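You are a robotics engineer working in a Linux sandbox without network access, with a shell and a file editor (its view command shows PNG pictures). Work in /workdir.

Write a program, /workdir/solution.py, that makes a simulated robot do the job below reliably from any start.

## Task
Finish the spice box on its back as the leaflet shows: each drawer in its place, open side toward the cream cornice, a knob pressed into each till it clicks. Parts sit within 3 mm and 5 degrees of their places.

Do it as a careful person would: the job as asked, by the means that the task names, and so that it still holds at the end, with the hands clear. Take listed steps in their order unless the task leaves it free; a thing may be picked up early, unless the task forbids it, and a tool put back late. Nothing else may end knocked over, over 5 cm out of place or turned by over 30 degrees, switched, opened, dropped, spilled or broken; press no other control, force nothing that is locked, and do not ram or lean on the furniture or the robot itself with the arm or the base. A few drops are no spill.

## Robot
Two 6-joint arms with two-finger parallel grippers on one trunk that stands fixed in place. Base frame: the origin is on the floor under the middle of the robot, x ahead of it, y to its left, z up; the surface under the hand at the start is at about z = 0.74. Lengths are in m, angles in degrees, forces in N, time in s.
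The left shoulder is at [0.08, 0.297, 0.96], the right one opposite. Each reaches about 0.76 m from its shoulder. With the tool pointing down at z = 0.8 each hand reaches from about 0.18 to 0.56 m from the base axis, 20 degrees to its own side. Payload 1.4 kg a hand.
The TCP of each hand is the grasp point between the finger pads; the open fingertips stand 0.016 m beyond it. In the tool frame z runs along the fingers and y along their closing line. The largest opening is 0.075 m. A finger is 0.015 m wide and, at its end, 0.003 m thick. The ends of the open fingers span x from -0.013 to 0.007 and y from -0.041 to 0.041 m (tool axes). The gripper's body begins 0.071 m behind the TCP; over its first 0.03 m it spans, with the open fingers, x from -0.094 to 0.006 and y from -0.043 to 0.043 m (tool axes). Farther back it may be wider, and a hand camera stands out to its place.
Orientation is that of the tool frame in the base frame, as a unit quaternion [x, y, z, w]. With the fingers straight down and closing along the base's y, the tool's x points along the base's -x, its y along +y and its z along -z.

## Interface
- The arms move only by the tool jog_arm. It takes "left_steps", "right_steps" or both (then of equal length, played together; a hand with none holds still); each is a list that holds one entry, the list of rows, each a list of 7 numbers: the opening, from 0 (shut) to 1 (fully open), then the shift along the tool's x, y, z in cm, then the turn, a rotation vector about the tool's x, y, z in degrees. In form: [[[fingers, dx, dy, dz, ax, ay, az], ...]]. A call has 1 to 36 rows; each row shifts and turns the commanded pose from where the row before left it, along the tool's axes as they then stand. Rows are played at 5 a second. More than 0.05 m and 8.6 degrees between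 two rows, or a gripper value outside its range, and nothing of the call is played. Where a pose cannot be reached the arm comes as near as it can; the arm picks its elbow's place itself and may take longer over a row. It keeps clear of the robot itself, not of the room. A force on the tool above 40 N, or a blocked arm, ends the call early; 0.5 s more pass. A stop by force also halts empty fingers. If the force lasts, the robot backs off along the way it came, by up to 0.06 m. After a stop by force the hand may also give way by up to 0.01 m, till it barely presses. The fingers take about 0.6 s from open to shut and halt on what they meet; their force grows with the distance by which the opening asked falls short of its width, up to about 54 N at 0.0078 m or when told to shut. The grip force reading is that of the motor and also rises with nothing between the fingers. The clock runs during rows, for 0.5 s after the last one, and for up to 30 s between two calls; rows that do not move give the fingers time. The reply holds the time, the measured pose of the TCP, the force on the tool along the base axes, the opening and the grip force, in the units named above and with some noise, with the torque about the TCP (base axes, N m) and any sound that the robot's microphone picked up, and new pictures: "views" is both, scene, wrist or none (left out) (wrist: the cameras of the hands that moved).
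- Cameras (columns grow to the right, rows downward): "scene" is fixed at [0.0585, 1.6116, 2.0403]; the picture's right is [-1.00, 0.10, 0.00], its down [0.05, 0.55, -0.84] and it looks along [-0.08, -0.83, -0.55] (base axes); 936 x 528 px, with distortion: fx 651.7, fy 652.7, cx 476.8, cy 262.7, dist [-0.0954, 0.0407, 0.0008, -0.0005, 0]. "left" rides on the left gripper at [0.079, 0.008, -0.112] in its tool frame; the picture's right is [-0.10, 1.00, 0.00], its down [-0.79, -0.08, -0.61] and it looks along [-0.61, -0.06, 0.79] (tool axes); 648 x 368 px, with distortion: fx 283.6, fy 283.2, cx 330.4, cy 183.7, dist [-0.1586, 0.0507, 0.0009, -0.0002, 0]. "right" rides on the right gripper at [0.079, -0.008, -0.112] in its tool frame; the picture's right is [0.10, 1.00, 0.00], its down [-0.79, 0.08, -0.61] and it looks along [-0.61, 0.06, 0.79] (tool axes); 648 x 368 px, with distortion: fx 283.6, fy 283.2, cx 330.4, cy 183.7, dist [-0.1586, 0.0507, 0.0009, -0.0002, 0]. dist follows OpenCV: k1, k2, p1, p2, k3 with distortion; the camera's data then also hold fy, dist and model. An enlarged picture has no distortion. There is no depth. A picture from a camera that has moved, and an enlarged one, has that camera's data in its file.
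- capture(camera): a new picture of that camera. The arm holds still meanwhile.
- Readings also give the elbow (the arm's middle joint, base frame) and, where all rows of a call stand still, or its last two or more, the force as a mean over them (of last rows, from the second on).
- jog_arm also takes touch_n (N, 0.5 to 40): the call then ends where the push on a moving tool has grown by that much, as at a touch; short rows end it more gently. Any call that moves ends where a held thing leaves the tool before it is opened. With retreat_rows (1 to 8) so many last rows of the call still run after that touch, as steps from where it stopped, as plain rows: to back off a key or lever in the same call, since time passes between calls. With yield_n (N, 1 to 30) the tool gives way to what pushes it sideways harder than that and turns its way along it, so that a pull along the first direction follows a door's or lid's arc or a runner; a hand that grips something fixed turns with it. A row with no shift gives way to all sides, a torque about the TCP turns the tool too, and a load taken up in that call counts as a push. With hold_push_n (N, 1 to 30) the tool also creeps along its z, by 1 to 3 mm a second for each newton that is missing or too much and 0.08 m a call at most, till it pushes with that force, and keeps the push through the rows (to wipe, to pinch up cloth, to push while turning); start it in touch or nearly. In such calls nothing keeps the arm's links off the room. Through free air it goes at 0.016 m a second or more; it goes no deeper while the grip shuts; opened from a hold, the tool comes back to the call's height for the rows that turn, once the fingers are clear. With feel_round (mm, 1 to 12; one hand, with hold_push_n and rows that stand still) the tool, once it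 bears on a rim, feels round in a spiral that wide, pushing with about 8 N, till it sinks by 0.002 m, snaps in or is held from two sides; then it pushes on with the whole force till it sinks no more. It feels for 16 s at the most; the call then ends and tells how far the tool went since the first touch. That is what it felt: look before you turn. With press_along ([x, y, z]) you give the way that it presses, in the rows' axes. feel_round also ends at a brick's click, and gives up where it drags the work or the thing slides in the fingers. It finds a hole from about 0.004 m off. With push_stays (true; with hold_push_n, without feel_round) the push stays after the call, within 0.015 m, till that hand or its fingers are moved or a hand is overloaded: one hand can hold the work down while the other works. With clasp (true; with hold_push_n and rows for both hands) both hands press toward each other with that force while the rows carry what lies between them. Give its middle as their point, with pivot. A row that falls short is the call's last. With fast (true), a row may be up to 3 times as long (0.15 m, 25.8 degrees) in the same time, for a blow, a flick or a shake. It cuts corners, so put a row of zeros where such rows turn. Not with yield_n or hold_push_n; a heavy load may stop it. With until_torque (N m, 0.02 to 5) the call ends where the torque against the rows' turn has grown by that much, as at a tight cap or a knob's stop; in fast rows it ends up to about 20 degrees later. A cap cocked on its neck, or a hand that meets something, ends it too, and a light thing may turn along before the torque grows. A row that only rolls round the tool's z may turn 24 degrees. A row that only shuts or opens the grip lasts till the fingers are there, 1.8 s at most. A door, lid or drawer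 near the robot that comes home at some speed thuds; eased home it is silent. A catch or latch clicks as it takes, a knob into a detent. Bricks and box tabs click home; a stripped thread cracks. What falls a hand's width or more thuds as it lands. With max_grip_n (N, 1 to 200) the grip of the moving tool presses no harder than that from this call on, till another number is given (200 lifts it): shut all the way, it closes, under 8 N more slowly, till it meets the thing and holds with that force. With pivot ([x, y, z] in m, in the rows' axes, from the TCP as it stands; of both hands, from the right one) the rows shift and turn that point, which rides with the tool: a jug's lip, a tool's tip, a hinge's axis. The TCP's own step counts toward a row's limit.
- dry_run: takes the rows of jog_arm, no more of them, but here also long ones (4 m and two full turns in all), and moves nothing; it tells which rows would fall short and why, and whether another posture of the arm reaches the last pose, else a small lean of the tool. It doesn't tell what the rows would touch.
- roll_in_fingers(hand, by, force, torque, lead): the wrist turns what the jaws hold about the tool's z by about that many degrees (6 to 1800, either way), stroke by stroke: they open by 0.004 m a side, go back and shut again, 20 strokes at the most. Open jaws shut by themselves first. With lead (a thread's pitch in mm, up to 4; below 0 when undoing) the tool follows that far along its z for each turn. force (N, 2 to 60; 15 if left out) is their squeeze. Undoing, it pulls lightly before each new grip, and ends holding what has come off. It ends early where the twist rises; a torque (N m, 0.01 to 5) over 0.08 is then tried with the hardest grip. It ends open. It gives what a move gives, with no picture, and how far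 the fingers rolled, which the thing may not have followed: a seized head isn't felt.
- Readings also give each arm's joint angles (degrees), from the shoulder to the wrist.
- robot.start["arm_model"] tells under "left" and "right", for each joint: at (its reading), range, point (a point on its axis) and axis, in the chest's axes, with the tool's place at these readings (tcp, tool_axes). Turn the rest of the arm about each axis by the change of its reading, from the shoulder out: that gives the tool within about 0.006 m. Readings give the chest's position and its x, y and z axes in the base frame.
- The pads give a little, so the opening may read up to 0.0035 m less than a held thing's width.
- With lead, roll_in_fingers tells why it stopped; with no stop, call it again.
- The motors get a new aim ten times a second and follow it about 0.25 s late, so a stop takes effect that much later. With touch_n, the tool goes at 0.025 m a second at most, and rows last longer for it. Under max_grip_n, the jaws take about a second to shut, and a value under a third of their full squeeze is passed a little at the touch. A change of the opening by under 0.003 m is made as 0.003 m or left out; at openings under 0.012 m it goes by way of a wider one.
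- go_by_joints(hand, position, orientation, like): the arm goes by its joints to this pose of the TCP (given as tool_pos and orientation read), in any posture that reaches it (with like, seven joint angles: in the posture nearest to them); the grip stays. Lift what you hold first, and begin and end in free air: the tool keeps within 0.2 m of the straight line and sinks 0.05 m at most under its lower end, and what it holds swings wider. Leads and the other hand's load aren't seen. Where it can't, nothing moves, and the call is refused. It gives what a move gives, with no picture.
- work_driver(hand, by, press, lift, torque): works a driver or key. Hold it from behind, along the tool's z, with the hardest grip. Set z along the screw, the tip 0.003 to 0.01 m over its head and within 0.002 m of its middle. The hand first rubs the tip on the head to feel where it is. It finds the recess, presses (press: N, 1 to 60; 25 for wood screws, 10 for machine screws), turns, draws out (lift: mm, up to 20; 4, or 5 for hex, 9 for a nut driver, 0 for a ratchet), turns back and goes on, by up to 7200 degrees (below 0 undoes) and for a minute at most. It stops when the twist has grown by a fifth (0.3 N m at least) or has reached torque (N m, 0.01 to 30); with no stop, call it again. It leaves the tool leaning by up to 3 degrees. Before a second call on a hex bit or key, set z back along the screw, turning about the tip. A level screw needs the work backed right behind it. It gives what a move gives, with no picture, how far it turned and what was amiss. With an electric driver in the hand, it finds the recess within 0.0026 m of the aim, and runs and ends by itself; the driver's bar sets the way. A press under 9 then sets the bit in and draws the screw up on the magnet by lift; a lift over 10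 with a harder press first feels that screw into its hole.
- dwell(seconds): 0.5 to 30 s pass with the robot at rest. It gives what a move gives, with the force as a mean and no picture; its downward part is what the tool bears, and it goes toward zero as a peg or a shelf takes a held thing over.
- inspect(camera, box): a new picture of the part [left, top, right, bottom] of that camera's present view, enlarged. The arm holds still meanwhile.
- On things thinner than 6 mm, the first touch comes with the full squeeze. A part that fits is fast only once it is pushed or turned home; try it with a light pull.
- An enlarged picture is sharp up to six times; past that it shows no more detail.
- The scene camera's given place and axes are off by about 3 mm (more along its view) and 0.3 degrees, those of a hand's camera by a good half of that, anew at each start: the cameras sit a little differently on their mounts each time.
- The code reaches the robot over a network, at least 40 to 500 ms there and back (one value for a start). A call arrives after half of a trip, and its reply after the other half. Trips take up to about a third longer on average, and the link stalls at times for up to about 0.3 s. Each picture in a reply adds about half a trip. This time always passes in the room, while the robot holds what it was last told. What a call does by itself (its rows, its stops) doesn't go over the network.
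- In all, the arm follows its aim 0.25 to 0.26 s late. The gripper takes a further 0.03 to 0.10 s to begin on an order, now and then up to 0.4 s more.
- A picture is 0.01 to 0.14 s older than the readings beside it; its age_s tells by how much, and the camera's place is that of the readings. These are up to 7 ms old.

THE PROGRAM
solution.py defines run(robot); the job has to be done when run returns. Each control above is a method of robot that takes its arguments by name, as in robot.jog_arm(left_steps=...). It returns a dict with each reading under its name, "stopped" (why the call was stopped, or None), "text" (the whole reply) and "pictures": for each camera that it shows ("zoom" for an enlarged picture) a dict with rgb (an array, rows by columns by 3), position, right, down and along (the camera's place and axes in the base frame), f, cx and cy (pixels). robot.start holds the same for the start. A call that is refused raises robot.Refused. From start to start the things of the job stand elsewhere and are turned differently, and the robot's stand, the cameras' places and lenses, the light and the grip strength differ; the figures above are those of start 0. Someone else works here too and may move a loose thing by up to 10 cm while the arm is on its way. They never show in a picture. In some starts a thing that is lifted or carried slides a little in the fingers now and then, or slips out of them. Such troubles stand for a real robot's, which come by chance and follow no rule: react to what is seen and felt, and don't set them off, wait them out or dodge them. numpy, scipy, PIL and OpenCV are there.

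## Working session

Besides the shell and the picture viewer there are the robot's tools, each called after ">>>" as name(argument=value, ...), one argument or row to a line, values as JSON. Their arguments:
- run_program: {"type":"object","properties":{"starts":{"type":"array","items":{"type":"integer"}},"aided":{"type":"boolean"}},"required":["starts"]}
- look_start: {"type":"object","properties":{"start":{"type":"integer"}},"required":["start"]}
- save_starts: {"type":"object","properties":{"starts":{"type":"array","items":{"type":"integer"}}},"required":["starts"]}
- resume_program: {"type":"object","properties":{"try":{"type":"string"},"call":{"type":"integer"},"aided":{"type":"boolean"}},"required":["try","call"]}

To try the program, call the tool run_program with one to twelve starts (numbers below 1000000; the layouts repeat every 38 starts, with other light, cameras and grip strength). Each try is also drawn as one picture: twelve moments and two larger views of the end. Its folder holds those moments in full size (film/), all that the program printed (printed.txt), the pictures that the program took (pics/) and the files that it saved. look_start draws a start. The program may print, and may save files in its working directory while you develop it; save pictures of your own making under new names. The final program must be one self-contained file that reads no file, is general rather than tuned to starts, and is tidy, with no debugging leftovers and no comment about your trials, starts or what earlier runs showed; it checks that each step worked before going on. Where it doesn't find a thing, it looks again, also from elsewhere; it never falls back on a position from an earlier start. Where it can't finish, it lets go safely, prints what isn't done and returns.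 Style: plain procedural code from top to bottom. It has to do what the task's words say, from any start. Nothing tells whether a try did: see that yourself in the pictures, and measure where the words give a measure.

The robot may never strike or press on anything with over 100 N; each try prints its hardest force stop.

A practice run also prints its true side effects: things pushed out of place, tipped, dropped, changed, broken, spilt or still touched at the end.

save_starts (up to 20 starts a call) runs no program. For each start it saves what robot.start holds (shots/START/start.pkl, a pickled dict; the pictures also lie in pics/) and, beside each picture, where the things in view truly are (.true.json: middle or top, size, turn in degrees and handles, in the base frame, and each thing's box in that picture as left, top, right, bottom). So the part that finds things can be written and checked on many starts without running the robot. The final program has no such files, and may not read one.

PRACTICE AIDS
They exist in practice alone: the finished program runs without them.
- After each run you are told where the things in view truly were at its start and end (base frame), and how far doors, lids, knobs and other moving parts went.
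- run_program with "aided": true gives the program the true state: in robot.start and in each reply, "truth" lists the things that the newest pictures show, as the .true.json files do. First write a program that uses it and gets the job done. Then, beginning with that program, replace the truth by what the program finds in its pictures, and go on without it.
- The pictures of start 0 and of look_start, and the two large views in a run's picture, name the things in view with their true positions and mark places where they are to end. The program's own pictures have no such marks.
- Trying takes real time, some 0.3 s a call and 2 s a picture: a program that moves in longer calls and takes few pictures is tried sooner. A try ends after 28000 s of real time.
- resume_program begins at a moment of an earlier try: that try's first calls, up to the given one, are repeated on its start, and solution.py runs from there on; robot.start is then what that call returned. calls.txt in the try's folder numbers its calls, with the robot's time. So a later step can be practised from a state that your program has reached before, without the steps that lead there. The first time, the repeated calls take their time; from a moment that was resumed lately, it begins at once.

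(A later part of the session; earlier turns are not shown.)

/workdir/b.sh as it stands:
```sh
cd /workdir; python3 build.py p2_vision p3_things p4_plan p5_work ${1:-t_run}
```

```bash
cd /workdir; cat src/p4_plan.py src/p6_run.py src/dbg.py build.py
```

```text
# ---------------------------------------------------------------- choosing an arm, a grasp and a way

def pointing(heading, tilt, side=0.0):
    """A tool that points down, leaning by a tilt toward a heading; all in degrees."""
    return turn("z", np.multiply(heading, DEG)) @ turn("y", np.pi - np.multiply(tilt, DEG)) @ turn("x", side * DEG)


def is_upright(frame):
    return bool(frame[2, 2] > 0.7)


def drawer_grasps(drawer):
    """Grasps on the front plate, or on the foot of a drawer that has fallen on its front.

    A grasp has the tool's pose in the thing's frame, the width held, the opening before it and a cost.
    """
    grasps, ends = [], [np.eye(4)] + [UPSIDE_DOWN] * bool(drawer.pose[2, 2] < -0.7)
    tilts = (-52, -40, -28, -14, 0, 12, 24, 36, 48, 60)
    tilts += () if is_upright(drawer.pose) else (-120, -105, -90, -75, 75, 90, 105, 120)
    for end, heading, tilt in itertools.product(ends, (0, 90, 180, 270), tilts):
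        on_walls = heading % 180 == 0
        width, depth = 2 * drawer.shape.plate[1, int(on_walls)], (10 if on_walls else 7) * MM
        cost = 0.15 * (width > 50 * MM) + 0.25 * (min(abs(tilt), 60) / 50) ** 2 + 0.15 * (tilt < -20)
        if on_walls or end is ends[0]:
            grasps.append(SimpleNamespace(pose=end @ shift(-depth * UP) @ pointing(heading, tilt) @ shift(-PAD),
                                          width=width, opening=min(width + 14 * MM, FULL_OPENING),
                                          square=end is ends[0], cost=cost))
    return grasps


def square_grasps(frame):
    """Grasps on a lying knob's head that are square to its axis. Only those can put it into a hole."""
    level = inverse(frame) @ shift(frame[:3, 3]) @ turn("z", np.arctan2(-frame[1, 2], -frame[0, 2]))
    grasps = []
    for heading, tilt, roll, high in itertools.product((0, 180), range(-36, 52, 6), (0, -14, 14), (0, 2.5 * MM)):
        tool = turn("z", roll * DEG) @ level @ pointing(heading, tilt) @ shift(-PAD - high * UP)
        grasps += [SimpleNamespace(pose=tool, width=21 * MM, opening=opening * MM, square=True,
                                   cost=0.1 * (roll != 0) + 0.15 * (high > 0) + 0.15 * (opening < 30))
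                   for opening in (34, 27)]
    return grasps


def rough_grasps(job, frame, count):
    """Grasps from any side that serve to lay a knob down somewhere else."""
    level = inverse(frame) @ shift(frame[:3, 3]) @ turn("z", np.arctan2(-frame[1, 2], -frame[0, 2]))
    heading, tilt, side, high, aside = job.random.uniform((0, -42, -34, -1, -4), (360, 62, 34, 5, 4), (count, 5)).T
    across = abs(np.sin(heading * DEG))
    tools = (level @ shift(np.outer(across, (7 * MM, 0, 0))) @ pointing(heading, tilt, side)
             @ shift(np.c_[aside, 0 * high, -high] * MM - PAD))
    costs = 0.4 + 0.2 * across + (side / 36) ** 2 + np.maximum(high, 0) ** 2 * (1 + across) / 30 + (aside / 7) ** 2
    return [SimpleNamespace(pose=tool, width=21 * MM, opening=(27 + 5 * wide) * MM, square=False, cost=cost)
            for tool, wide, cost in zip(tools, np.round(3 * across), costs)]


def strain(job, arm, tools, opening, lift):
    """What it costs to work at each pose and to lift from it; infinite where that cannot be done."""
    joints, slack = joints_for(arm, tools)
    able = np.nonzero((slack > 2.5 * DEG) & (abs(joints[:, 0]) < 85 * DEG) & (joints[:, 1] > -45 * DEG))[0]
    tips, rest = hand_points(opening)
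    able = able[headroom(job.heights[0], tools[able], tips) > 0]
    able = able[headroom(job.heights[2], tools[able], rest) > MM]
    joints, slack, places = joints[able], slack[able], tools[able]
    room = beam_room(arm, joints, np.vstack([tips, rest]))
    for height in {min(lift, 22 * MM), lift}:
        above = raised(arm, places, height, tips)
        postures, spare = joints_for(arm, above)
        slack, near = np.minimum(slack, spare + 2 * DEG), room < 60 * MM
        room[near] = np.minimum(beam_room(arm, postures[near], np.vstack([tips, rest])), room[near])
        room[near] *= headroom(job.heights[2], above[near], rest) > MM
    cost = np.full(len(tools), np.inf)
    cost[able] = (0.3 * np.clip(1 - slack / (15 * DEG), 0, 1) ** 2
                  + 1.4 * (headroom(job.heights[2], places, tips) < 0.3 * MM)
                  + 1.4 * (headroom(job.heights[6], places, rest) < 2 * MM)
                  + 0.2 * (headroom(job.heights[6], places, tips) < 0)
                  + 0.3 * np.clip(1 - headroom(job.heights[12], places, rest) / (12 * MM), 0, 1)
                  + 0.8 * np.clip(1 - room / (22 * MM), 0, 1)
                  + 0.4 * np.clip(1 - joints[:, 2] / (65 * DEG), 0, 1)
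                  + 0.05 * (joints[:, 4] ** 2 + 0.3 * joints[:, 5] ** 2))
    cost[able[(slack < 2.5 * DEG) | (room < 5 * MM)]] = np.inf
    return cost


def strains(job, holds, frames, lift):
    """The strain of each hold (an arm and a grasp) on a thing at each of its poses."""
    table = np.empty((len(holds), len(frames)))
    for arm, opening in itertools.product(job.arms, {grasp.opening for _, grasp in holds}):
        rows = [k for k, hold in enumerate(holds) if hold[0] is arm and hold[1].opening == opening]
        if rows:
            tools = frames @ np.array([holds[k][1].pose for k in rows])[:, None]
            table[rows] = strain(job, arm, tools.reshape(-1, 4, 4), opening, lift).reshape(len(rows), -1)
    return table


def cell_pose(drawer):
    return shift(np.r_[CELLS[drawer.name], 0] * MM)


def goals_for(job, thing):
    """The poses at which the hand lets go of a thing for good, what each costs, and the drawer that it is about."""
    if thing.shape is not KNOB:
        return shift(np.array([16, 20, 25, 30])[:, None] * MM * UP) @ cell_pose(thing), [0, 0.05, 0.3, 0.6], [thing] * 4
    spins = shift(KNOB_SEAT * UP) @ turn("z", np.arange(0, 360, 12) * DEG)
    bare = [drawer for drawer in job.drawers if drawer.done and drawer.knob is None for _ in spins]
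    return (np.array([shift(drawer.pose[:3, 3]) @ spins[k % len(spins)] for k, drawer in enumerate(bare)]),
            [0.25 * (drawer.shape is WIDE) for drawer in bare], bare)


def resting_places(job, shape, frame):
    """Poses on free spots of the board at which to set down a thing that now has a pose, and what each costs."""
    spots = carried(job.board, lattice((-0.15, -0.36, BOARD), (0.1, 0.36, BOARD), 0.028))
    radius = 28 * MM if shape is KNOB else length(shape.plate[1]) + 2 * MM if is_upright(frame) else 48 * MM
    disc = np.vstack([circle(np.zeros(3), r, 20)[:, :3] for r in np.arange(radius, 0, -10 * MM)])
    spots = spots[headroom(job.heights[6], shift(spots), disc) > -MM]
    costs = 0.15 * (headroom(job.heights[12], shift(spots), disc * 1.3) < -MM)
    for hunch in job.hunches[:6]:
        costs += 2 * (length((spots - hunch[:3, 3])[:, :2]) < radius + 25 * MM)
    order = np.argsort(7 * costs + job.random.uniform(0, 0.9, len(spots)) + 2 * abs(spots[:, 1]))[:45]
    spots, headings = np.repeat(spots[order], 15, 0), np.tile(np.arange(15) * 24 * DEG, len(order))
    if shape is KNOB:
        return lying_knob(job, spots, headings), np.repeat(costs[order], 15)
    seats, axis = [shift(-DRAWER_FOOT)], abs(frame[2, :2]).argmax()
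    ups = [] if is_upright(frame) else [np.sign(frame[2, axis]) * np.eye(3)[axis]] if frame[2, 2] > -0.7 else \
        [(1, 0, 0), (-1, 0, 0)]
    for up in ups:
        level = twist(np.r_[np.cross(up, UP) * np.pi / 2, 0, 0, 0]) @ shift(-shape.middle)
        seats.append(shift(-carried(level, shape.solids[0])[:, 2].min() * UP) @ level)
    frames = np.concatenate([shift(spots) @ turn("z", headings) @ seat for seat in seats])
    return frames, np.tile(np.repeat(costs[order], 15), len(seats))


def plan_move(job, thing):
    """The first move of the cheapest way to a thing's place: at once, or set down and grasped anew on the way."""
    if thing.shape is KNOB:
        if abs(thing.pose[2, 2]) > 0.85:
            return None
        thing.pose = thing.pose @ turn("z", np.arctan2(thing.pose[2, 1], thing.pose[2, 0]))
        grasps = square_grasps(thing.pose) + rough_grasps(job, thing.pose, 30000)
        if not 0.1 < thing.pose[2, 2] < 0.4:
            grasps += square_grasps(lying_knob(job, np.zeros(3), 0))
    else:
        grasps = drawer_grasps(thing)
    map_room(job, without=thing)
    holds = list(itertools.product(job.arms, grasps))
    own = np.array([1 + grasp.cost for _, grasp in holds])
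    goals, goal_costs, drawers = goals_for(job, thing)
    taking = strains(job, holds, thing.pose[None], 40 * MM)[:, 0]
    for arm, tool in thing.failed:
        misses = untwist(inverse(tool) @ thing.pose @ np.array([grasp.pose for _, grasp in holds]))
        taking += 0.6 * np.array([a is arm for a, _ in holds]) * (length(misses[:, :3]) < 20 * DEG)
    kept = np.nonzero(np.isfinite(taking) | [grasp.square for _, grasp in holds])[0]
    holds, own, taking = [holds[k] for k in kept], own[kept], taking[kept]
    giving = np.full((len(holds), len(goals)), np.inf)
    able = [k for k, (_, grasp) in enumerate(holds) if grasp.square
            and (thing.shape is not KNOB or grasp.pose[2, 2] < -0.1)]
    giving[able] = strains(job, [holds[k] for k in able], goals, (35 if thing.shape is KNOB else 72) * MM) + goal_costs
    if thing.shape is KNOB:
        camera_heights = np.array([(grasp.pose @ arm.mount)[2, 3] for arm, grasp in holds])
        giving += 0.25 * (np.clip(1 - camera_heights / (28 * MM), 0, 3) ** 2 / 2)[:, None]
    best = (own + taking + giving.min(1)).argmin()
    cost, end = (own + taking + giving.min(1))[best], giving[best].argmin()
    move = SimpleNamespace(hold=holds[best], target=goals[end], drawer=drawers[end], cost=cost)
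    if cost > 2.3:
        useful = np.union1d(*(np.argsort(costs)[:min(np.isfinite(costs).sum(), 70)]
                              for costs in (own + taking, own + giving.min(1))))
        useful = useful if thing.shape is KNOB else np.arange(len(holds))
        places, place_costs = resting_places(job, thing.shape, thing.pose)
        resting = strains(job, [holds[k] for k in useful], places, 50 * MM) + place_costs
        onward = giving.min(1)[useful]
        for _ in range(2):
            remaining = (resting + (own[useful] + onward)[:, None]).min(0, initial=np.inf)
            onward = np.minimum(onward, (resting + remaining).min(1, initial=np.inf))
        ways = resting + remaining + (own + taking)[useful, None]
        if ways.min(initial=np.inf) < cost:
            best, end = np.unravel_index(ways.argmin(), ways.shape)
            move = SimpleNamespace(hold=holds[useful[best]], target=places[end], drawer=None, cost=ways.min())
    map_room(job)
    return move if np.isfinite(move.cost) else None


def any_way(job, count):
    """Tools that lean by up to 60 degrees and are turned any way."""
    heading, lean, spin = job.random.uniform(0, (2 * np.pi, 1.1, 2 * np.pi), (count, 3)).T
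    return turn("z", heading) @ turn("y", np.pi - lean ** 0.5) @ turn("z", spin)


def plan_nudge(job, thing):
    """An arm and the poses between which its shut fingers push a thing to where it is easier to grasp."""
    centre, tools, options = middle(thing), any_way(job, 2500), []
    skin = carried(thing.pose, thing.shape.skin) - centre
    floor = centre[2] + skin[:, 2].min()
    height = 0.6 * (centre[2] - floor) + 7 * MM * (thing.shape is KNOB and thing.pose[2, 2] < -0.85)
    ways = circle(np.zeros(3), 1, 16)[:, :3]
    backs = centre * (1, 1, 0) + (floor + height) * UP + ways * ((skin @ ways.T).min(0)[:, None] - 9 * MM)
    starts = [[strain(job, arm, shift(back) @ tools @ shift(-FINGERTIP), 0, 30 * MM) for arm in job.arms]
              for back in backs]
    map_room(job, without=thing)
    for way, back, costs in zip(ways, backs, starts):
        path = centre + np.outer((15, 30, 45), way * MM)
        now, then = carried(inverse(job.board), np.array([centre, path[-1]]))[:, :2]
        inward = abs(then) < np.maximum(abs(now), (0.18 if now[0] < 0 else 0.12, 0.38)) + 2 * MM
        if not inward.all() or headroom(job.heights[2], shift(path), skin * (0.5, 0.5, 1)).min() < -4 * MM:
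            continue
        ease = sum(np.isfinite(strain(job, arm, shift(path[-1]) @ tools[:800] @ shift(-PAD), opening, 30 * MM)).sum()
                   * share for arm in job.arms for opening, share in ((0, 0.2), (34 * MM, 1)))
        for arm, cost in zip(job.arms, costs):
            able = np.argsort(cost)[:min(np.isfinite(cost).sum(), 150)]
            poses = shift(back + np.outer((0, 25, 50), way * MM))[:, None] @ tools[able] @ shift(-FINGERTIP)
            cost = cost[able] + sum(strain(job, arm, later, 0, 30 * MM) for later in poses[1:])
            cost += 0.5 * abs(tools[able, :3, 1] @ way) - np.log(1 + ease) + job.random.uniform(0, 0.4)
            options += [(cost.min(), arm, poses[::2, cost.argmin()])] if np.isfinite(cost).any() else []
    map_room(job)
    return min(options, key=lambda option: option[0])[1:] if options else None


def do_all(job, things):
    """Place some things, the farthest first; come back to those that fail."""
    for _ in range(3):
        left = [thing for thing in things if not thing.done]
        while left:
            left.sort(key=lambda thing: np.inf if thing.pose is None else -thing.pose[0, 3] * (thing.shape is KNOB))
            thing = left.pop(0)
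            thing.done = place(job, thing)
            log("RESULT", thing.name, thing.done, DBG.t)  #dbg
            dump(job, f"d{DBG.calls}")  #dbg


def run(robot):
    robot = Counted(robot)  #dbg
    job = get_ready(robot)
    if job is None:
        print("Nothing is done: the spice box was not found.")
        return
    dump(job, "ready")  #dbg
    job.shots = []  #dbg
    do_all(job, job.drawers)
    do_all(job, job.knobs[:sum(drawer.done for drawer in job.drawers)])
    park(job, job.active)
    for drawer in job.drawers:
        if not drawer.done or drawer.knob is None:
            print(f"Not done: the {drawer.name} drawer", "has no knob." if drawer.done else "is not in its place.")
    import resource; print(DBG.calls, DBG.t, resource.getrusage(0).ru_maxrss // 1000, "MB", round(time.process_time()), "s cpu")  #dbg
import pickle, os, time
np.set_printoptions(precision=2, suppress=True, linewidth=200)
DBG = SimpleNamespace(file=None, n=0, calls=0, truth={}, shots=[], t=0, trails=[], verbose=False)
def log(*a):
    if DBG.file is None: DBG.file = open('log.txt', 'w')
    print(f'[{DBG.calls}]', *a, file=DBG.file, flush=True)
def trace(job, arm, reply):
    DBG.t = reply['time']
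    tail = [l for l in reply['text'].split('\n') if not l.startswith(('time', 'left_', 'right_', 'chest', 'left joints allow', 'right joints allow'))]
    if reply['stopped'] or any(tail): log('   !', arm.name, reply['stopped'], ' | '.join(tail)[:400])
class Counted:
    def __init__(s, r): s.r = r; s.Refused = r.Refused; s.start = r.start
    def __getattr__(s, k):
        def f(**a):
            DBG.calls += 1
            out = getattr(s.r, k)(**a)
            if out.get('truth'): DBG.truth = out['truth']
            return out
        return f
def keep(job, shot):
    d = {k: v for k, v in vars(shot).items() if k not in ('arm', 'tone')}
    d.update(hand=shot.arm.name, truth=DBG.truth, call=DBG.calls, opening=shot.arm.opening)
    d['rgb'] = cv2.imencode('.png', d['rgb'])[1]; d['free'] = cv2.imencode('.png', d['free'])[1]
    shot.id = DBG.calls
    os.makedirs('s', exist_ok=True); pickle.dump(d, open(f's/{DBG.calls:04d}.pkl', 'wb'))
class Pk(pickle.Pickler):
    def persistent_id(s, o):
        for n in ('NARROW', 'WIDE', 'KNOB'):
            if o is globals().get(n): return n
        if isinstance(o, Counted): return 'robot'
        if isinstance(o, np.ndarray) and o.ndim == 3 and o.dtype == np.float32 and o.size > 500000: return 'tone'
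class Un(pickle.Unpickler):
    def persistent_load(s, n): return globals().get(n) if n.isupper() else None
def dump(job, name):
    shots = job.shots
    if name != 'ready': job.shots = []
    with open(name + '.pkl', 'wb') as f: Pk(f).dump((job, DBG.calls))
    pickle.dump(DBG.trails, open('trails.pkl', 'wb'))
    job.shots = shots; log('DUMP', name)
def undump(path):
    job, DBG.calls = Un(open(path, 'rb')).load()
    for s in job.shots: s.tone = cv2.GaussianBlur(np.sqrt(s.rgb.astype(np.float32) / 255), (0, 0), 0.7 * s.grain)
    return job
import sys,re
parts=sys.argv[1:]; final='final' in parts
src=''.join(open(f'/workdir/src/{p}.py').read() for p in ['p1_base']+([] if final else ['dbg'])+[p for p in parts if p!='final'])
if final: src=''.join(l for l in src.splitlines(True) if not l.rstrip().endswith('#dbg'))
open('/workdir/solution.py','w').write(src); compile(src,'solution.py','exec'); print(len(src.splitlines()),'lines')
```

```bash
cd /workdir; sed -n 1,360p src/p5_work.py
```

```text
# ---------------------------------------------------------------- looking for things

def table_points(centre=None, radius=1.0):
    """Points over the table and the box at which a loose thing may lie."""
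    points = lattice((*AREA[0] + 0.02, BOARD + 0.01), (*AREA[1] - 0.03, BOARD + 0.01), 0.02)
    points = points[(abs(points[:, 0] - 0.01) > 0.1) | (abs(points[:, 1]) > 0.135)]
    points = np.vstack([points, lattice((-0.05, -0.1, 0.01), (0.05, 0.1, 0.01), 0.02)])
    return points if centre is None else points[length(points[:, :2] - centre[:2]) < radius]


def look_over(job, points):
    """Fresh pictures of some points, from both arms as need be."""
    job.shots, wanted = [], np.full(len(points), 2)
    arms = sorted(job.arms, key=lambda arm: length(points.mean(0) - arm.root[:3, 3]))
    for arm in arms:
        mine = (arm is arms[1]) | (length(points - arm.root[:3, 3]) < length(points - arms[1].root[:3, 3]) + 0.1)
        if (wanted[mine] > 0).mean() > 0.05 if mine.any() else False:
            use(job, arm)
            wanted[mine] = survey(job, arm, points[mine], wanted[mine])
    return job.shots


def lose(job, thing):
    log("  LOST", thing.name)  #dbg
    if thing.pose is not None:
        thing.last_seen, thing.pose = middle(thing), None
    map_room(job)


def bounds(points, margin):
    return corners(grown(np.array([points.min(0), points.max(0)]), margin))


def surroundings(thing, margin):
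    return bounds(carried(thing.pose, np.vstack(thing.shape.solids)), margin)


def worth(match):
    return match.hits * match.share


def fit_near(shape, frame, shot, resting=True):
    """The better of a shape's fits in one picture: from a pose, and from where the edges draw that pose."""
    key = keyed(frame[:3, 3], [shot])[0] if shape is KNOB and resting else shot
    matches = []
    for start in (frame, slid(shape, frame, key, 9 * MM, resting)):
        if shape is KNOB:
            matches.append(fit_knob(start, [shot], [key], 6, (3, 3, 1.5) if resting else 2))
        elif resting:
            start = fit(shape.front, start, [shot], loose_in(start, (0.02, 0.02, 5), (4, 4, 0.3)), (12, 8, 6)).pose
            matches.append(fit(shape.outline, start, [shot], loose(1.5, 2), (5, 4, 3, 2, 2)))
        else:
            seat, eye = inverse(shot.tool) @ start, carried(inverse(start), shot.pose[:3, 3])
            give = 1 if len(shape.outline(eye)) > len(shape.front(eye)) else 0.05
            start = fit(shape.outline, start, [shot], loose_in(seat, (0.1, 5 * give, 0.1), (4, 1, 4)), (12, 8, 6)).pose
            matches.append(fit(shape.outline, start, [shot], loose(1.5 * give, 2), (5, 4, 3, 2, 2)))
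    return matches[int(worth(matches[1]) > 1.1 * worth(matches[0]))]


def see_again(job, arm, thing, margin=10 * MM):
    """Measure a loose thing in an enlarged picture. Gives the picture, or None if the thing is not there."""
    shot = photograph(job, arm, surroundings(thing, margin))
    eye = shot.pose[:3, 3]
    for other in job.drawers:
        if other.pose is not None and not other.done and length(middle(other) - eye) < length(middle(thing) - eye):
            paint(shot.free, shot, carried(other.pose, other.shape.solids[0]), 0)
    match = fit_near(thing.shape, thing.pose, shot)
    if thing.shape is KNOB and match.share < 0.7:
        match = max(match, knob_at(job, thing.pose[:3, 3], [shot], margin + 6 * MM), key=lambda match: match.share)
    log("  see", thing.name, f"zoom {shot.zoom:.1f} hits {match.hits} share {match.share:.2f}", untwist(inverse(thing.pose) @ match.pose) / np.r_[[DEG] * 3, [MM] * 3], match.pose[:3, 3] / MM)  #dbg
    if match.share < (0.58 if thing.shape is KNOB else 0.45) or match.hits < 25:
        lose(job, thing)
        return None
    thing.pose = match.pose
    return shot


def face(job, thing, arms):
    """Bring the camera of one of some arms to where it shows a thing whole. Tells whether one can."""
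    points, options = surroundings(thing, 3 * MM), []
    points = points[points[:, 2] > middle(thing)[2]]
    for arm in arms:
        postures = viewpoints(job, arm, middle(thing), 0.16, 0.34)
        eyes = camera_at(arm, postures)[:, None, :3, 3]
        shown = (sighted_from(arm, postures, points) & unblocked(job, points, eyes, thing)).mean(1)
        gain = 3 * shown + unit(eyes[:, 0] - middle(thing))[:, 2] - 2 * length(eyes[:, 0] - middle(thing))
        options += [(gain.max() + 0.4 * (arm is job.active), arm, postures[gain.argmax()])] if len(gain) else []
    if options:
        _, arm, posture = max(options, key=lambda option: option[0])
        use(job, arm)
        travel(job, arm, posture)
    return bool(options)


def look_closer(job, thing, margin):
    """Measure a loose thing from a place that shows it whole. Tells whether it is there."""
    if not face(job, thing, job.arms):
        lose(job, thing)
        return False
    return see_again(job, job.active, thing, margin) is not None


def follow_hunches(job, knob):
    """Look closer at the places where a lost knob may lie, till one of them shows it."""
    for _ in range(5):
        if knob.pose is not None or not job.hunches or overdue(job):
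            break
        knob.pose = job.hunches.pop(0)
        map_room(job)
        if not (is_new(job, knob.pose, knob) and look_closer(job, knob, 14 * MM) and is_new(job, knob.pose, knob)):
            knob.pose = None


def search(job, thing):
    """Look for a lost thing around where it was, then all over the table. Tells whether it is found."""
    near = np.zeros((0, 3)) if thing.last_seen is None else table_points(thing.last_seen, 0.15)
    job.knobs.sort(key=lambda knob: knob is not thing)
    for points in (near, table_points()):
        if len(points) and thing.pose is None and not overdue(job):
            job.surveyed = False
            map_room(job)
            shots = look_over(job, points)
            job.surveyed = True
            map_room(job)
            if shots:
                (find_knobs if thing.shape is KNOB else find_drawers)(job, shots)
        if thing.shape is KNOB:
            follow_hunches(job, thing)
    thing.last_seen = None
    map_room(job)
    return thing.pose is not None


def study_sides(job, drawer):
    """Look at a drawer from more sides till it is plain which one is open."""
    for _ in range(5):
        if side_known(drawer):
            return True
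        grids, options = side_points(drawer)[:, ::12, ::9].reshape(len(drawer.votes), -1, 3), []
        normals = (drawer.pose @ drawer.shape.sides)[:, :3, 0]
        for arm in job.arms:
            postures = viewpoints(job, arm, middle(drawer), 0.15, 0.33, 20 * MM)
            cameras = camera_at(arm, postures)
            eyes, gain = cameras[:, None, :3, 3], 0
            for grid, normal, vote in zip(grids, normals, drawer.votes):
                shown = in_view(arm.lens, pixels(arm.lens, carried(inverse(cameras), grid)))
                facing = np.clip(unit(eyes[:, 0] - grid.mean(0)) @ normal / 0.55, 0, 1)
                gain = gain + (shown & unblocked(job, grid, eyes, drawer)).all(1) * facing ** 2 * min(np.exp(vote), 1)
            gain = gain * job.random.uniform(0.85, 1, len(gain)) * (1 if arm is job.active else 0.7)
            options += [(gain.max(), arm, postures[gain.argmax()])] if len(gain) else []
        if not options:
            break
        _, arm, posture = max(options, key=lambda option: option[0])
        use(job, arm)
        travel(job, arm, posture)
        shot = see_again(job, arm, drawer)
        if shot is None:
            return False
        judge_sides(job, drawer, [shot])
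        log("  sides", drawer.name, drawer.votes)  #dbg
    return drawer.votes[0] - drawer.votes[1:].max() > 0.5


# ---------------------------------------------------------------- taking and setting down

def over(job, arm, tool, least, room=12 * MM):
    """A posture above a pose, high enough for the hand and its load to travel to."""
    tips, rest = moving_parts(arm)
    joints, slack = joints_for(arm, raised(arm, tool, least + np.arange(0, 90, 8) * MM, tips))
    joints = joints[:max(np.cumprod(slack > 0.5 * DEG).sum(), 1)]
    return joints[np.minimum(free_room(job, arm, joints, np.vstack([tips, rest])), room).argmax()]


def glide(job, arm, goal, pace=0.25, push=None):
    """Move the tool along a straight line."""
    start = tool_now(arm)
    motion = untwist(inverse(start) @ goal)
    shares = np.linspace(0, 1, int(length(motion[3:]) / (20 * MM)) + 2)[1:]
    return follow(job, arm, joints_for(arm, start @ twist(shares[:, None] * motion))[0], pace, push)


def rise(job, arm, least):
    """Lift the hand into free air, out from beneath the beam first."""
    start = tool_now(arm)
    above, top = raised(arm, start, 22 * MM, moving_parts(arm)[0]), tool_at(arm, over(job, arm, start, least))
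    if length((above - start)[:2, 3]) > 2 * MM:
        glide(job, arm, above)
    glide(job, arm, top)


def set_fingers(job, arm, opening):
    play(job, arm, arm.joints, grip=opening / FULL_OPENING, still=3)


def holds(arm, grasp):
    return -5 * MM < arm.opening - grasp.width < (3 * MM if grasp.square else 13 * MM)


def take(job, arm, thing, grasp):
    """Pick a thing up. Gives the hold: the thing, the grasp and the thing's seat in the tool's frame; or None."""
    arm.grip, planned = 1.0, thing.pose
    posture = over(job, arm, planned @ grasp.pose, 35 * MM)
    hidden = in_the_open(arm, carried(planned, thing.shape.skin), camera_at(arm, posture)[:3, 3]).mean() < 0.6
    if not (hidden and face(job, thing, [arm])):
        travel(job, arm, posture)
    if see_again(job, arm, thing) is None:
        return None
    if thing.shape is KNOB:
        thing.pose = spun_like(thing.pose, planned)
    change = untwist(inverse(planned) @ thing.pose)
    if length(change[3:]) > 5 * MM or length(change[:3]) > 8 * DEG:
        return None
    tool = thing.pose @ grasp.pose
    set_fingers(job, arm, grasp.opening)
    if hidden:
        travel(job, arm, over(job, arm, tool, 35 * MM))
    above = raised(arm, tool, 22 * MM, hand_points(grasp.opening)[0])
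    arrived = (glide(job, arm, above) and settle(job, arm, above, PAD, 2 * MM, 2 * DEG, tries=4) < 4
               and glide(job, arm, shift(MM * UP) @ tool, 0.15)
               and settle(job, arm, tool, PAD, MM, 1.5 * DEG, tries=6) < 3)
    if arrived:
        set_fingers(job, arm, 0)
    log("  take", arrived, arm.opening / MM, untwist(inverse(tool) @ tool_now(arm)) / np.r_[[DEG] * 3, [MM] * 3])  #dbg
    if not arrived or not holds(arm, grasp):
        thing.failed.append((arm, tool))
        set_fingers(job, arm, grasp.opening)
        rise(job, arm, 35 * MM)
        return None
    seat = inverse(tool_now(arm)) @ thing.pose
    seat[1, 3] *= not grasp.square
    if thing.shape is not KNOB:
        seat = twist(untwist(seat @ grasp.pose) * (0, 1, 0, 1, 0, 1)) @ inverse(grasp.pose)
    arm.halted, arm.load, thing.pose = middle(thing), carried(seat, thing.shape.skin), None
    map_room(job)
    rise(job, arm, 35 * MM)
    return SimpleNamespace(thing=thing, grasp=grasp, seat=seat)


def spun_like(frame, other):
    """A knob's frame, spun about its axis to agree with another frame."""
    relative = inverse(frame) @ other
    return frame @ turn("z", np.arctan2(relative[1, 0] - relative[0, 1], relative[0, 0] + relative[1, 1]))


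def let_go(job, arm, opening):
    set_fingers(job, arm, opening)
    arm.load = np.zeros((0, 3))


def see_held(job, arm, hold, also=()):
    """Measure anew how a thing sits in the fingers. Gives the picture, or None where that does not tell."""
    shape = hold.thing.shape
    points = carried(tool_now(arm) @ hold.seat, np.vstack(shape.solids))
    shot = photograph(job, arm, np.vstack([bounds(points, 6 * MM), *also]))
    matches = []
    for pivot in (0, 8, -8, 18, -18, 32, -32):
        start = shot.tool @ shift(PAD) @ turn("y", pivot * DEG) @ shift(-PAD) @ hold.seat
        match = fit_near(shape, start, shot, False)
        askew = untwist(inverse(shot.tool) @ match.pose @ inverse(hold.seat))
        oddness = 2 * length(askew[[0, 2]]) * (shape is not KNOB) + 0.4 * abs(askew[1])
        matches.append((worth(match) * (1 - oddness), match))
        if pivot == 0 and match.share > 0.68 and abs(askew[1]) < 4 * DEG:
            break
    _, match = max(matches, key=lambda match: match[0])
    log("  held", hold.thing.name, f"zoom {shot.zoom:.1f} hits {match.hits} share {match.share:.2f} of {len(matches)}", untwist(inverse(shot.tool @ hold.seat) @ match.pose) / np.r_[[DEG] * 3, [MM] * 3])  #dbg
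    if match.share < 0.45 or match.hits < 20:
        return None
    seat = inverse(shot.tool) @ match.pose
    hold.seat = spun_like(seat, hold.seat) if shape is KNOB else seat
    arm.load = carried(hold.seat, shape.skin)
    return shot


def set_down(job, arm, hold, target):
    """Stand or lay a held thing on the board. Where it meets something on the way, that spot is shunned."""
    thing, grasp = hold.thing, hold.grasp
    travel(job, arm, over(job, arm, target @ inverse(hold.seat), 25 * MM))
    if holds(arm, grasp) and (grasp.square or thing.shape is not KNOB):
        see_held(job, arm, hold)
    if not holds(arm, grasp):
        return False
    tool, centre = target @ inverse(hold.seat), hold.seat[:3, 3]
    tool = shift((BOARD - carried(tool, arm.load)[:, 2].min()) * UP) @ tool
    glide(job, arm, shift(5 * MM * UP) @ tool)
    for tries in (0, 3):
        settle(job, arm, shift(4 * MM * UP) @ tool, centre, 2.5 * MM, 1.5 * DEG, tries=tries)
        if carried(tool_now(arm), centre)[2] - carried(tool, centre)[2] > (13 - tries) * MM:
            job.hunches.insert(0, lying_knob(job, carried(target, thing.shape.middle), 0))
            return False
    dip(job, arm, centre, carried(tool, centre)[2] - MM)
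    if not holds(arm, grasp):
        return False
    place = carried(tool_now(arm) @ hold.seat, thing.shape.middle) - carried(target, thing.shape.middle)
    thing.pose = shift(place * (1, 1, 0)) @ target
    let_go(job, arm, grasp.opening)
    map_room(job)
    rise(job, arm, 35 * MM)
    set_fingers(job, arm, FULL_OPENING)
    see_again(job, arm, thing, 20 * MM)
    return True


def put_away(job, arm, hold):
    """Empty the hand after a mishap: set down what it still holds, or note where it lost it."""
    for _ in range(3):
        rise(job, arm, 25 * MM)
        places, costs = resting_places(job, hold.thing.shape, tool_now(arm) @ hold.seat)
        if arm.opening < 4 * MM or len(places) == 0:
            break
        hold.grasp = SimpleNamespace(**{**vars(hold.grasp), "width": arm.opening})
        tools = places @ inverse(hold.seat)
        costs += np.minimum(strain(job, arm, tools, hold.grasp.opening, 40 * MM),
                            10 - 10 * np.minimum(joints_for(arm, tools)[1], 0.1))
        if set_down(job, arm, hold, places[costs.argmin()]):
            return
    let_go(job, arm, FULL_OPENING)
    hold.thing.last_seen = arm.halted
    rise(job, arm, 70 * MM)


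def nudge(job, thing):
    """Push a thing that no grasp can take. Tells whether a way to do so was found."""
    push = plan_nudge(job, thing)
    if push is None:
        return False
    arm, (start, end) = push
    log("NUDGE", thing.name, arm.name, carried(start, FINGERTIP) / MM, carried(end, FINGERTIP) / MM, start[:3, 2])  #dbg
    use(job, arm)
    set_fingers(job, arm, 0)
    travel(job, arm, over(job, arm, start, 25 * MM))
    glide(job, arm, shift(2 * MM * UP) @ start)
    if settle(job, arm, start, FINGERTIP, 2 * MM, 3 * DEG, tries=4) < 2:
        glide(job, arm, end, 0.15)
        thing.pose = shift(0.8 * (end - start)[:3, 3]) @ thing.pose
    rise(job, arm, 35 * MM)
    set_fingers(job, arm, FULL_OPENING)
    map_room(job)
    look_closer(job, thing, 25 * MM)
    return True


def shoulder_step(arm, joints, tip, height):
    """The posture in which the shoulder alone has brought a point of the tool to a height."""
    step = np.eye(6)[1]
    now, then = carried(tool_at(arm, np.array([joints, joints + step * DEG])), tip)[:, 2]
    return joints + step * DEG * (height - now) / (then - now)


def dip(job, arm, tip, height):
    """Lower a point of the tool by the shoulder alone, whose arc no other joint's sticking can bend."""
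    aim = arm.aim.copy()
    aim[1] = shoulder_step(arm, arm.joints, tip, height)[1] + trail(arm, arm.joints, 1)[1]
    return play(job, arm, aim, pace=0.08)


def poise(job, arm, entry, tip, gap, within, lean, tries):
    """Settle a little above a pose, on the shoulder's arc through it."""
    above = tool_at(arm, shoulder_step(arm, joints_for(arm, entry)[0], tip, carried(entry, tip)[2] + gap))
```

```bash
cd /workdir; sed -n 361,720p src/p5_work.py
```

```text
    if (length(carried(above, tip) - carried(tool_now(arm), tip)) > 7 * MM
            or length(untwist(inverse(above) @ tool_now(arm))[:3]) > 2 * lean):
        glide(job, arm, shift(2 * MM * UP) @ above)
    return settle(job, arm, entry, tip, within, lean, gap, tries)


# ---------------------------------------------------------------- the drawers

def hide_load(shot):
    for offset in np.eye(3)[:len(shot.arm.load)] * 2 * MM:
        paint(shot.free, shot, carried(shot.tool, np.vstack([shot.arm.load + offset, shot.arm.load - offset])), 0)
    return shot


def box_seen(job, arm):
    """Look at the box past the hand's load. Gives the shift from true places to those that the arm goes by, or None."""
    shot = hide_load(photograph(job, arm))
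    if not anchor(job, shot, BOX, 70):
        return None
    return camera_at(arm, shot.joints, shot.way) @ shot.seat @ inverse(shot.pose)


def follow_box(job, arm):
    """Look at the whole box, to find it again if it has been moved."""
    marks = lattice((-0.14, -0.2, 0), (0.14, 0.2, 0), 0.04)
    postures = viewpoints(job, arm, np.zeros(3), 0.27, 0.38)
    if len(postures) == 0:
        return
    merit = sighted_from(arm, postures, marks, 0.5).mean(1) - 0.1 * abs(postures - arm.joints).max(1)
    travel(job, arm, postures[merit.argmax()])
    shot = hide_load(photograph(job, arm))
    believed = shot.pose
    if find_box(shot, BOX, turn("z", np.arange(-30, 31, 6) * DEG) @ believed) is not None:
        change = twist(untwist(shot.pose @ inverse(believed)) * (0, 0, 1, 1, 1, 0))
        if length(carried(change, marks) - marks).max() > 5 * MM:
            move_box(job, change)


def hover(job, arm, tool, least):
    """Go above a pose at the box and look at it. Gives the shift from true places to those that the arm goes by."""
    for again in (False, True):
        if again:
            follow_box(job, arm)
        travel(job, arm, over(job, arm, tool, least, 6 * MM))
        drift = box_seen(job, arm)
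        if drift is not None:
            return drift
    return np.eye(4)


def leaning(toe, way, aside, height, tilt):
    """A drawer's pose over its cell, leaning toward a lower corner that stands aside from the cell's; mm and degrees."""
    lean = twist(np.r_[np.cross(UP, way) * tilt * DEG, 0, 0, 0])
    return shift(toe * (1, 1, 0) + (aside * way + height * UP) * MM) @ lean @ shift(-toe)


def lower_drawer(job, arm, hold, cell, toe, way, end):
    """Push a dipped corner into the cell's, right the drawer and lower it while it follows. Gives its depth."""
    tip = carried(hold.seat, toe)
    push = bearing(arm, tip, 1.7 * way - UP)
    if carried(tool_now(arm), tip)[2] < cell[2, 3] - 2.5 * MM and play(job, arm, arm.aim + push, pace=0.1, still=2):
        for height in (-8, -18, -34, end):
            goal = cell @ leaning(toe, way, 0, height, 0)
            glide(job, arm, goal @ inverse(hold.seat), 0.12, push=push * (height > -20))
            miss = inverse(goal) @ tool_now(arm) @ hold.seat
            log("  lowered", way, height, untwist(miss)[:3] / DEG, (carried(miss, toe) - toe) / MM, arm.force)  #dbg
            if (length(carried(miss, toe) - toe) > 11 * MM or length(untwist(miss)[:3]) > 6 * DEG
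                    or not holds(arm, hold.grasp)):
                break
    feet = np.c_[corners(hold.thing.shape.block[:, :2]), np.full(4, DRAWER_FOOT[2])]
    return -carried(inverse(cell) @ tool_now(arm) @ hold.seat, feet)[:, 2].max()


def insert_drawer(job, arm, hold, target):
    """Dip one corner of a held drawer into its cell, lower the drawer and let it go."""
    drawer, grasp, tried = hold.thing, hold.grasp, np.zeros(4)
    ways = np.array([(1, 1, 0), (1, -1, 0), (-1, 1, 0), (-1, -1, 0)])
    toes = drawer.shape.block[1] * ways + DRAWER_FOOT
    for _ in range(4):
        drift = hover(job, arm, shift(-DRAWER_FOOT) @ cell_pose(drawer) @ inverse(hold.seat), 14 * MM)
        if not holds(arm, grasp):
            return False
        see_held(job, arm, hold)
        cell, hand = drift @ cell_pose(drawer), inverse(hold.seat)
        entries = cell @ np.array([leaning(toe, way, -3, 0, 6) for toe, way in zip(toes, ways)]) @ hand
        costs = strain(job, arm, entries, grasp.opening, 8 * MM) + tried + job.random.uniform(0, 0.1, 4)
        if np.isinf(costs.min()) or not -22 * MM < carried(hand, PAD)[2] < 2 * MM:
            log("  no entry", costs, carried(hand, PAD) / MM)  #dbg
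            return False
        best = costs.argmin()
        tip = carried(hold.seat, toes[best])
        tried[best] += 0.5
        glide(job, arm, shift(10 * MM * UP) @ entries[best])
        poise(job, arm, entries[best], tip, 6 * MM, 1.6 * MM, 1.2 * DEG, 4)
        if not holds(arm, grasp):
            return False
        dip(job, arm, tip, cell[2, 3] - 7 * MM)
        log("  dipped", (carried(tool_now(arm), tip) - cell[:3, 3] - toes[best] * (1, 1, 0)) / MM)  #dbg
        end = max(target[2, 3], 3 * MM - carried(hand, FINGERTIP)[2]) + DRAWER_FOOT[2]
        depth = lower_drawer(job, arm, hold, cell, toes[best], ways[best], end / MM)
        if not holds(arm, grasp):
            return False
        if depth > 9 * MM:
            let_go(job, arm, min(grasp.width + 8 * MM, FULL_OPENING))
            drawer.pose, drawer.last_seen = cell_pose(drawer), cell[:3, 3]
            map_room(job)
            rise(job, arm, 35 * MM)
            return True
        play(job, arm, arm.joints)
        glide(job, arm, shift(86 * MM * UP) @ cell @ hand)
    return False


def press(job, thing, top, forces):
    """Press on a point of a thing with shut fingers, harder and harder till it snaps. Tells whether a hand can."""
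    tools = shift(top) @ pointing(*lattice((0, 0), (345, 32), 8).T) @ shift(-FINGERTIP)
    map_room(job, without=thing)
    costs = [strain(job, arm, shift(3 * MM * UP) @ tools, 0, 15 * MM) + 0.7 * length(tools[:, :2, 2])
             + 0.3 * (arm is not job.active) for arm in job.arms]
    map_room(job)
    choice, best = np.unravel_index(np.argmin(costs), np.shape(costs))
    arm, tool = job.arms[choice], tools[best]
    snaps = arm.snaps
    if np.isfinite(np.min(costs)):
        use(job, arm)
        set_fingers(job, arm, 0)
        tool = hover(job, arm, tool, 15 * MM) @ tool
        poise(job, arm, tool, FINGERTIP, 7 * MM, 1.3 * MM, 3 * DEG, 4)
        dip(job, arm, FINGERTIP, carried(tool, FINGERTIP)[2] - 2 * MM)
        touch = arm.aim
        for force in forces:
            if arm.snaps > snaps or not play(job, arm, touch + bearing(arm, FINGERTIP, -force * UP), pace=0.12, still=3):
                break
            log("  press", force, (carried(tool_now(arm), FINGERTIP) - carried(tool, FINGERTIP)) / MM, arm.force)  #dbg
        play(job, arm, touch, pace=0.25)
        rise(job, arm, 30 * MM)
    return bool(np.isfinite(np.min(costs)))


def front_in_cell(job, arm, drawer):
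    """How far a drawer's front stands out of its cell; None where the pictures from here do not show it there."""
    drift = box_seen(job, arm)
    if drift is None:
        return None
    cell, plate = drift @ cell_pose(drawer), drawer.shape.plate
    shot = photograph(job, arm, carried(cell, corners(plate * (1.2, 1.2, -3))))
    outline = np.vstack([dotted(rectangle(*plate, 0), 3 * MM), HOLE])
    matches = [fit(lambda eye: outline, shift(height * MM * UP) @ cell, [shot], loose(0.5, (0.5, 0.5, 2)), (4, 3, 2))
               for height in range(0, 61, 3)]
    match = max(matches, key=lambda match: match.hits - 300 * match.pose[2, 3])
    points = lattice(*plate * (0.8, 0.8, 0), 6 * MM)
    points = carried(match.pose, points[length(points) > 8 * MM])
    shades = np.log(sample(shot.tone, project(shot, points)).mean(-1) + 0.01)[visible(shot, points)]
    unlike = length(plate_tint(drawer.shape, match.pose, [shot]) - TINTS[drawer.name])
    log("  in cell", f"share {match.share:.2f} {match.hits} even {shades.std():.2f} unlike {unlike:.2f}", (inverse(cell) @ match.pose)[:3, 3] / MM)  #dbg
    plain = match.share > 0.45 and len(shades) > 20 and unlike + 2 * shades.std() < 0.48
    return (inverse(cell) @ match.pose)[2, 3] if plain else None


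def height_in_cell(job, drawer):
    """Look for a drawer in its cell: from here, from a better place, and once the box is found anew."""
    arm, front = job.active, carried(cell_pose(drawer), corners(drawer.shape.plate * (1, 1, 0)))
    set_fingers(job, arm, FULL_OPENING)
    drawer.pose = shift(30 * MM * UP) @ cell_pose(drawer)
    map_room(job)
    for look in range(0 if sighted_from(arm, arm.joints[None], front).all() else 1, 3):
        if look == 2:
            follow_box(job, job.active)
        if look == 0 or face(job, drawer, job.arms):
            height = front_in_cell(job, job.active, drawer)
            if height is not None:
                return height
    return None


def seat_drawer(job, drawer):
    """See that a drawer has slid home, and push it there if it sticks."""
    for presses in range(4):
        height = height_in_cell(job, drawer)
        if height is None:
            break
        home = height < (4.5 if presses else 2) * MM
        drawer.pose = shift(height * (not home) * UP) @ cell_pose(drawer)
        map_room(job)
        if home:
            return True
        press(job, drawer, drawer.pose[:3, 3] - (12 * MM, 0, 0), (5, 9))
    drawer.pose = None
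    map_room(job)
    return False


# ---------------------------------------------------------------- the knobs

def see_hole(shot, hole):
    """A drawer's hole where a picture shows it beside the held knob; else where it was thought to be."""
    rim = circle(-0.4 * MM * UP, 4.2 * MM, 24)
    match = fit(lambda eye: rim, hole, [hide_load(shot)], loose(0.1, (1.5, 1.5, 0.2)), (7, 4, 2, 2))
    log("  hole", f"{match.share:.2f} {match.hits}", (match.pose - hole)[:3, 3] / MM)  #dbg
    move = (match.pose - hole)[:3, 3] * (1, 1, 0)
    plain = shot.pose[2, 3] > 25 * MM and match.hits > 11 and match.share > 0.65 and length(move) < 3.5 * MM
    return shift(move * plain) @ hole


def insert_knob(job, arm, hold, target):
    """Set a held knob's peg into a drawer's hole and let it go. The pictures tell least along the view."""
    grasp, mouth = hold.grasp, shift(-PEG_END - KNOB_SEAT * UP - target[:3, 3] * (1, 1, 0)) @ target
    hole = centre = shift(target[:3, 3] * (1, 1, 0))
    low = 48 * MM - (mouth @ inverse(hold.seat) @ arm.mount)[2, 3]
    for along, across in ((0, 0), (1.8, 0), (-1.8, 0), (0, 0), (3.4, 0.8), (-3.4, -0.8), (0, 1.6), (0, -1.6)):
        if across == 0 == along:
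            hole = hover(job, arm, centre @ mouth @ inverse(hold.seat), max(low, 10 * MM)) @ centre
        for _ in range(2):
            if not holds(arm, grasp):
                return False
            shot = see_held(job, arm, hold, [carried(hole, HOLE[:, :3] * 2)])
            hole = hole if shot is None else see_hole(shot, hole)
            sideways = unit(tool_now(arm)[:3, 1] * (1, 1, 0))
            aim = hole[:3, 3] + (along * np.cross(UP, sideways) + across * sideways) * MM
            entry, tip = shift(aim) @ mouth @ inverse(hold.seat), carried(hold.seat, PEG_END)
            if np.isinf(strain(job, arm, entry[None], 27 * MM, 6 * MM)[0]):
                log("  no entry")  #dbg
                return False
            poise(job, arm, entry, tip, 4 * MM, 0.7 * MM, 2 * DEG, 4)
        dip(job, arm, tip, hole[2, 3] - 9 * MM)
        play(job, arm, arm.aim + bearing(arm, tip, -2.5 * UP), pace=0.15, still=2)
        depth = hole[2, 3] - carried(tool_now(arm), tip)[2]
        log("  peg", (along, across), (carried(tool_now(arm), tip) - hole[:3, 3]) / MM, arm.force)  #dbg
        play(job, arm, arm.joints, pace=0.25)
        if depth > 5.5 * MM and holds(arm, grasp):
            let_go(job, arm, min(grasp.opening, 31 * MM))
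            hold.thing.pose = target
            map_room(job)
            rise(job, arm, 25 * MM)
            return True
        glide(job, arm, shift(9 * MM * UP) @ entry)
    return False


def drawer_under(job, knob):
    """The drawer in whose hole a knob stands, if any."""
    for drawer in job.drawers:
        if drawer.done and drawer.knob is None and knob.pose[2, 2] > 0.87:
            miss = knob.pose[:3, 3] - drawer.pose[:3, 3]
            if length(miss[:2]) < 10 * MM and miss[2] < KNOB_SEAT + 10 * MM:
                return drawer
    return None


def stands_in(job, knob, drawer):
    """Whether a knob is seen in a drawer's hole: from here, from a better place, or once the box is found anew."""
    arm, seat = job.active, shift(KNOB_SEAT * UP) @ drawer.pose
    set_fingers(job, arm, FULL_OPENING)
    for look in range(0 if sighted_from(arm, arm.joints[None], seat[None, :3, 3]).all() else 1, 3):
        if look == 2:
            follow_box(job, job.active)
        knob.pose = seat
        seen = look_closer(job, knob, 10 * MM) if look else see_again(job, arm, knob) is not None
        if seen and drawer_under(job, knob) is drawer:
            knob.pose = seat
            return True
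    return False


def seat_knob(job, knob, drawer):
    """Press a knob that stands in its hole till it has snapped in, and see that it stays there."""
    for presses in range(4):
        if not stands_in(job, knob, drawer):
            break
        if sum(arm.snaps for arm in job.arms) > knob.snaps or presses == 3:
            drawer.knob = knob
        if drawer.knob is knob or not press(job, knob, knob.pose[:3, 3] + 8 * MM * UP, (16, 22, 28)):
            break
    map_room(job)
    return drawer.knob is knob


# ---------------------------------------------------------------- the job

def place(job, thing):
    """Bring one thing to its place, by as many moves as it takes."""
    is_knob = thing.shape is KNOB
    for _ in range(8):
        if overdue(job) or thing.pose is None and not search(job, thing):
            break
        thing.snaps = sum(arm.snaps for arm in job.arms)
        if is_knob and drawer_under(job, thing) is not None:
            if seat_knob(job, thing, drawer_under(job, thing)):
                return True
            continue
        if not is_knob and not study_sides(job, thing):
            continue
        move = plan_move(job, thing)
        if move is None and look_closer(job, thing, 14 * MM):
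            move = plan_move(job, thing)
        if move is None:
            if thing.pose is None or nudge(job, thing):
                continue
            break
        arm, grasp = move.hold
        log("MOVE", thing.name, arm.name, f"cost {move.cost:.2f}", "to", move.drawer and move.drawer.name, thing.pose[:3, 3] / MM, move.target[:3, 3] / MM, "tilt", np.arccos(-0.9999 * (thing.pose @ grasp.pose)[2, 2]) // DEG, np.arccos(-0.9999 * (move.target @ grasp.pose)[2, 2]) // DEG, grasp.square, DBG.t)  #dbg
        use(job, arm)
        hold = take(job, arm, thing, grasp)
        if hold is None:
            continue
        step = set_down if move.drawer is None else insert_knob if is_knob else insert_drawer
        if not step(job, arm, hold, move.target):
            put_away(job, arm, hold)
        elif step is insert_knob and seat_knob(job, thing, move.drawer):
            return True
        if step is insert_drawer and (thing.pose is None or over_block(middle(thing), CARCASS)):
            if seat_drawer(job, thing):
                return True
    return False


def get_ready(robot):
    """Find the box, learn both arms' errors and find the loose things. Gives None if the box is not seen."""
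    def thing(name, shape):
        return SimpleNamespace(name=name, shape=shape, pose=None, last_seen=None, done=False, knob=None, failed=[])

    job = SimpleNamespace(robot=robot, arms=[new_arm(name, robot.start) for name in SHOULDERS], shots=[],
                          drawers=[thing(name, NARROW if x > 0 else WIDE) for name, (x, _) in CELLS.items()],
                          knobs=[thing("knob", KNOB) for _ in CELLS], leaflet=shift((0.16, 0, TABLE)),
                          board=np.eye(4), surveyed=False, ready=False, hunches=[], random=np.random.default_rng(0))
    for arm in job.arms:
        arm.lens = develop(arm, robot.start["pictures"][arm.name])
        regain_aim(job, arm)
    find_trunk(job)
    job.active, points = job.arms[1], table_points()
    wanted = np.full(len(points), 2)
    for arm, other in (job.arms, job.arms[::-1]):
        use(job, arm)
        if not meet_box(job, arm):
            return None
        if not other.sights:
            other.root = arm.root @ shift(other.shoulder - arm.shoulder)
        find_trunk(job)
        study_box(job, arm, 9)
        find_trunk(job)
        shots = [shot for shot in job.shots if shot.arm is arm]
        arm.board_tint = board_tint(shots)
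        wanted -= sighted_from(arm, np.array([shot.joints for shot in shots]), points).sum(0)
        mine = (points[:, 1] * arm.shoulder[1] > 0) | bool(other.sights)
        wanted[mine] = survey(job, arm, points[mine], wanted[mine])
    find_trunk(job)
    find_leaflet(job, job.shots)
    find_drawers(job, job.shots)
    find_knobs(job, job.shots)
    job.surveyed = job.ready = True
    map_room(job)
    return job
```

```bash
cd /workdir; bash b.sh p6_run; cd dev; python3 lint.py 2>&1 | tail -5
```

```text
2265 lines
long 341 121
long 515 150
long 1171 121
long 1936 121
long 2016 121
```

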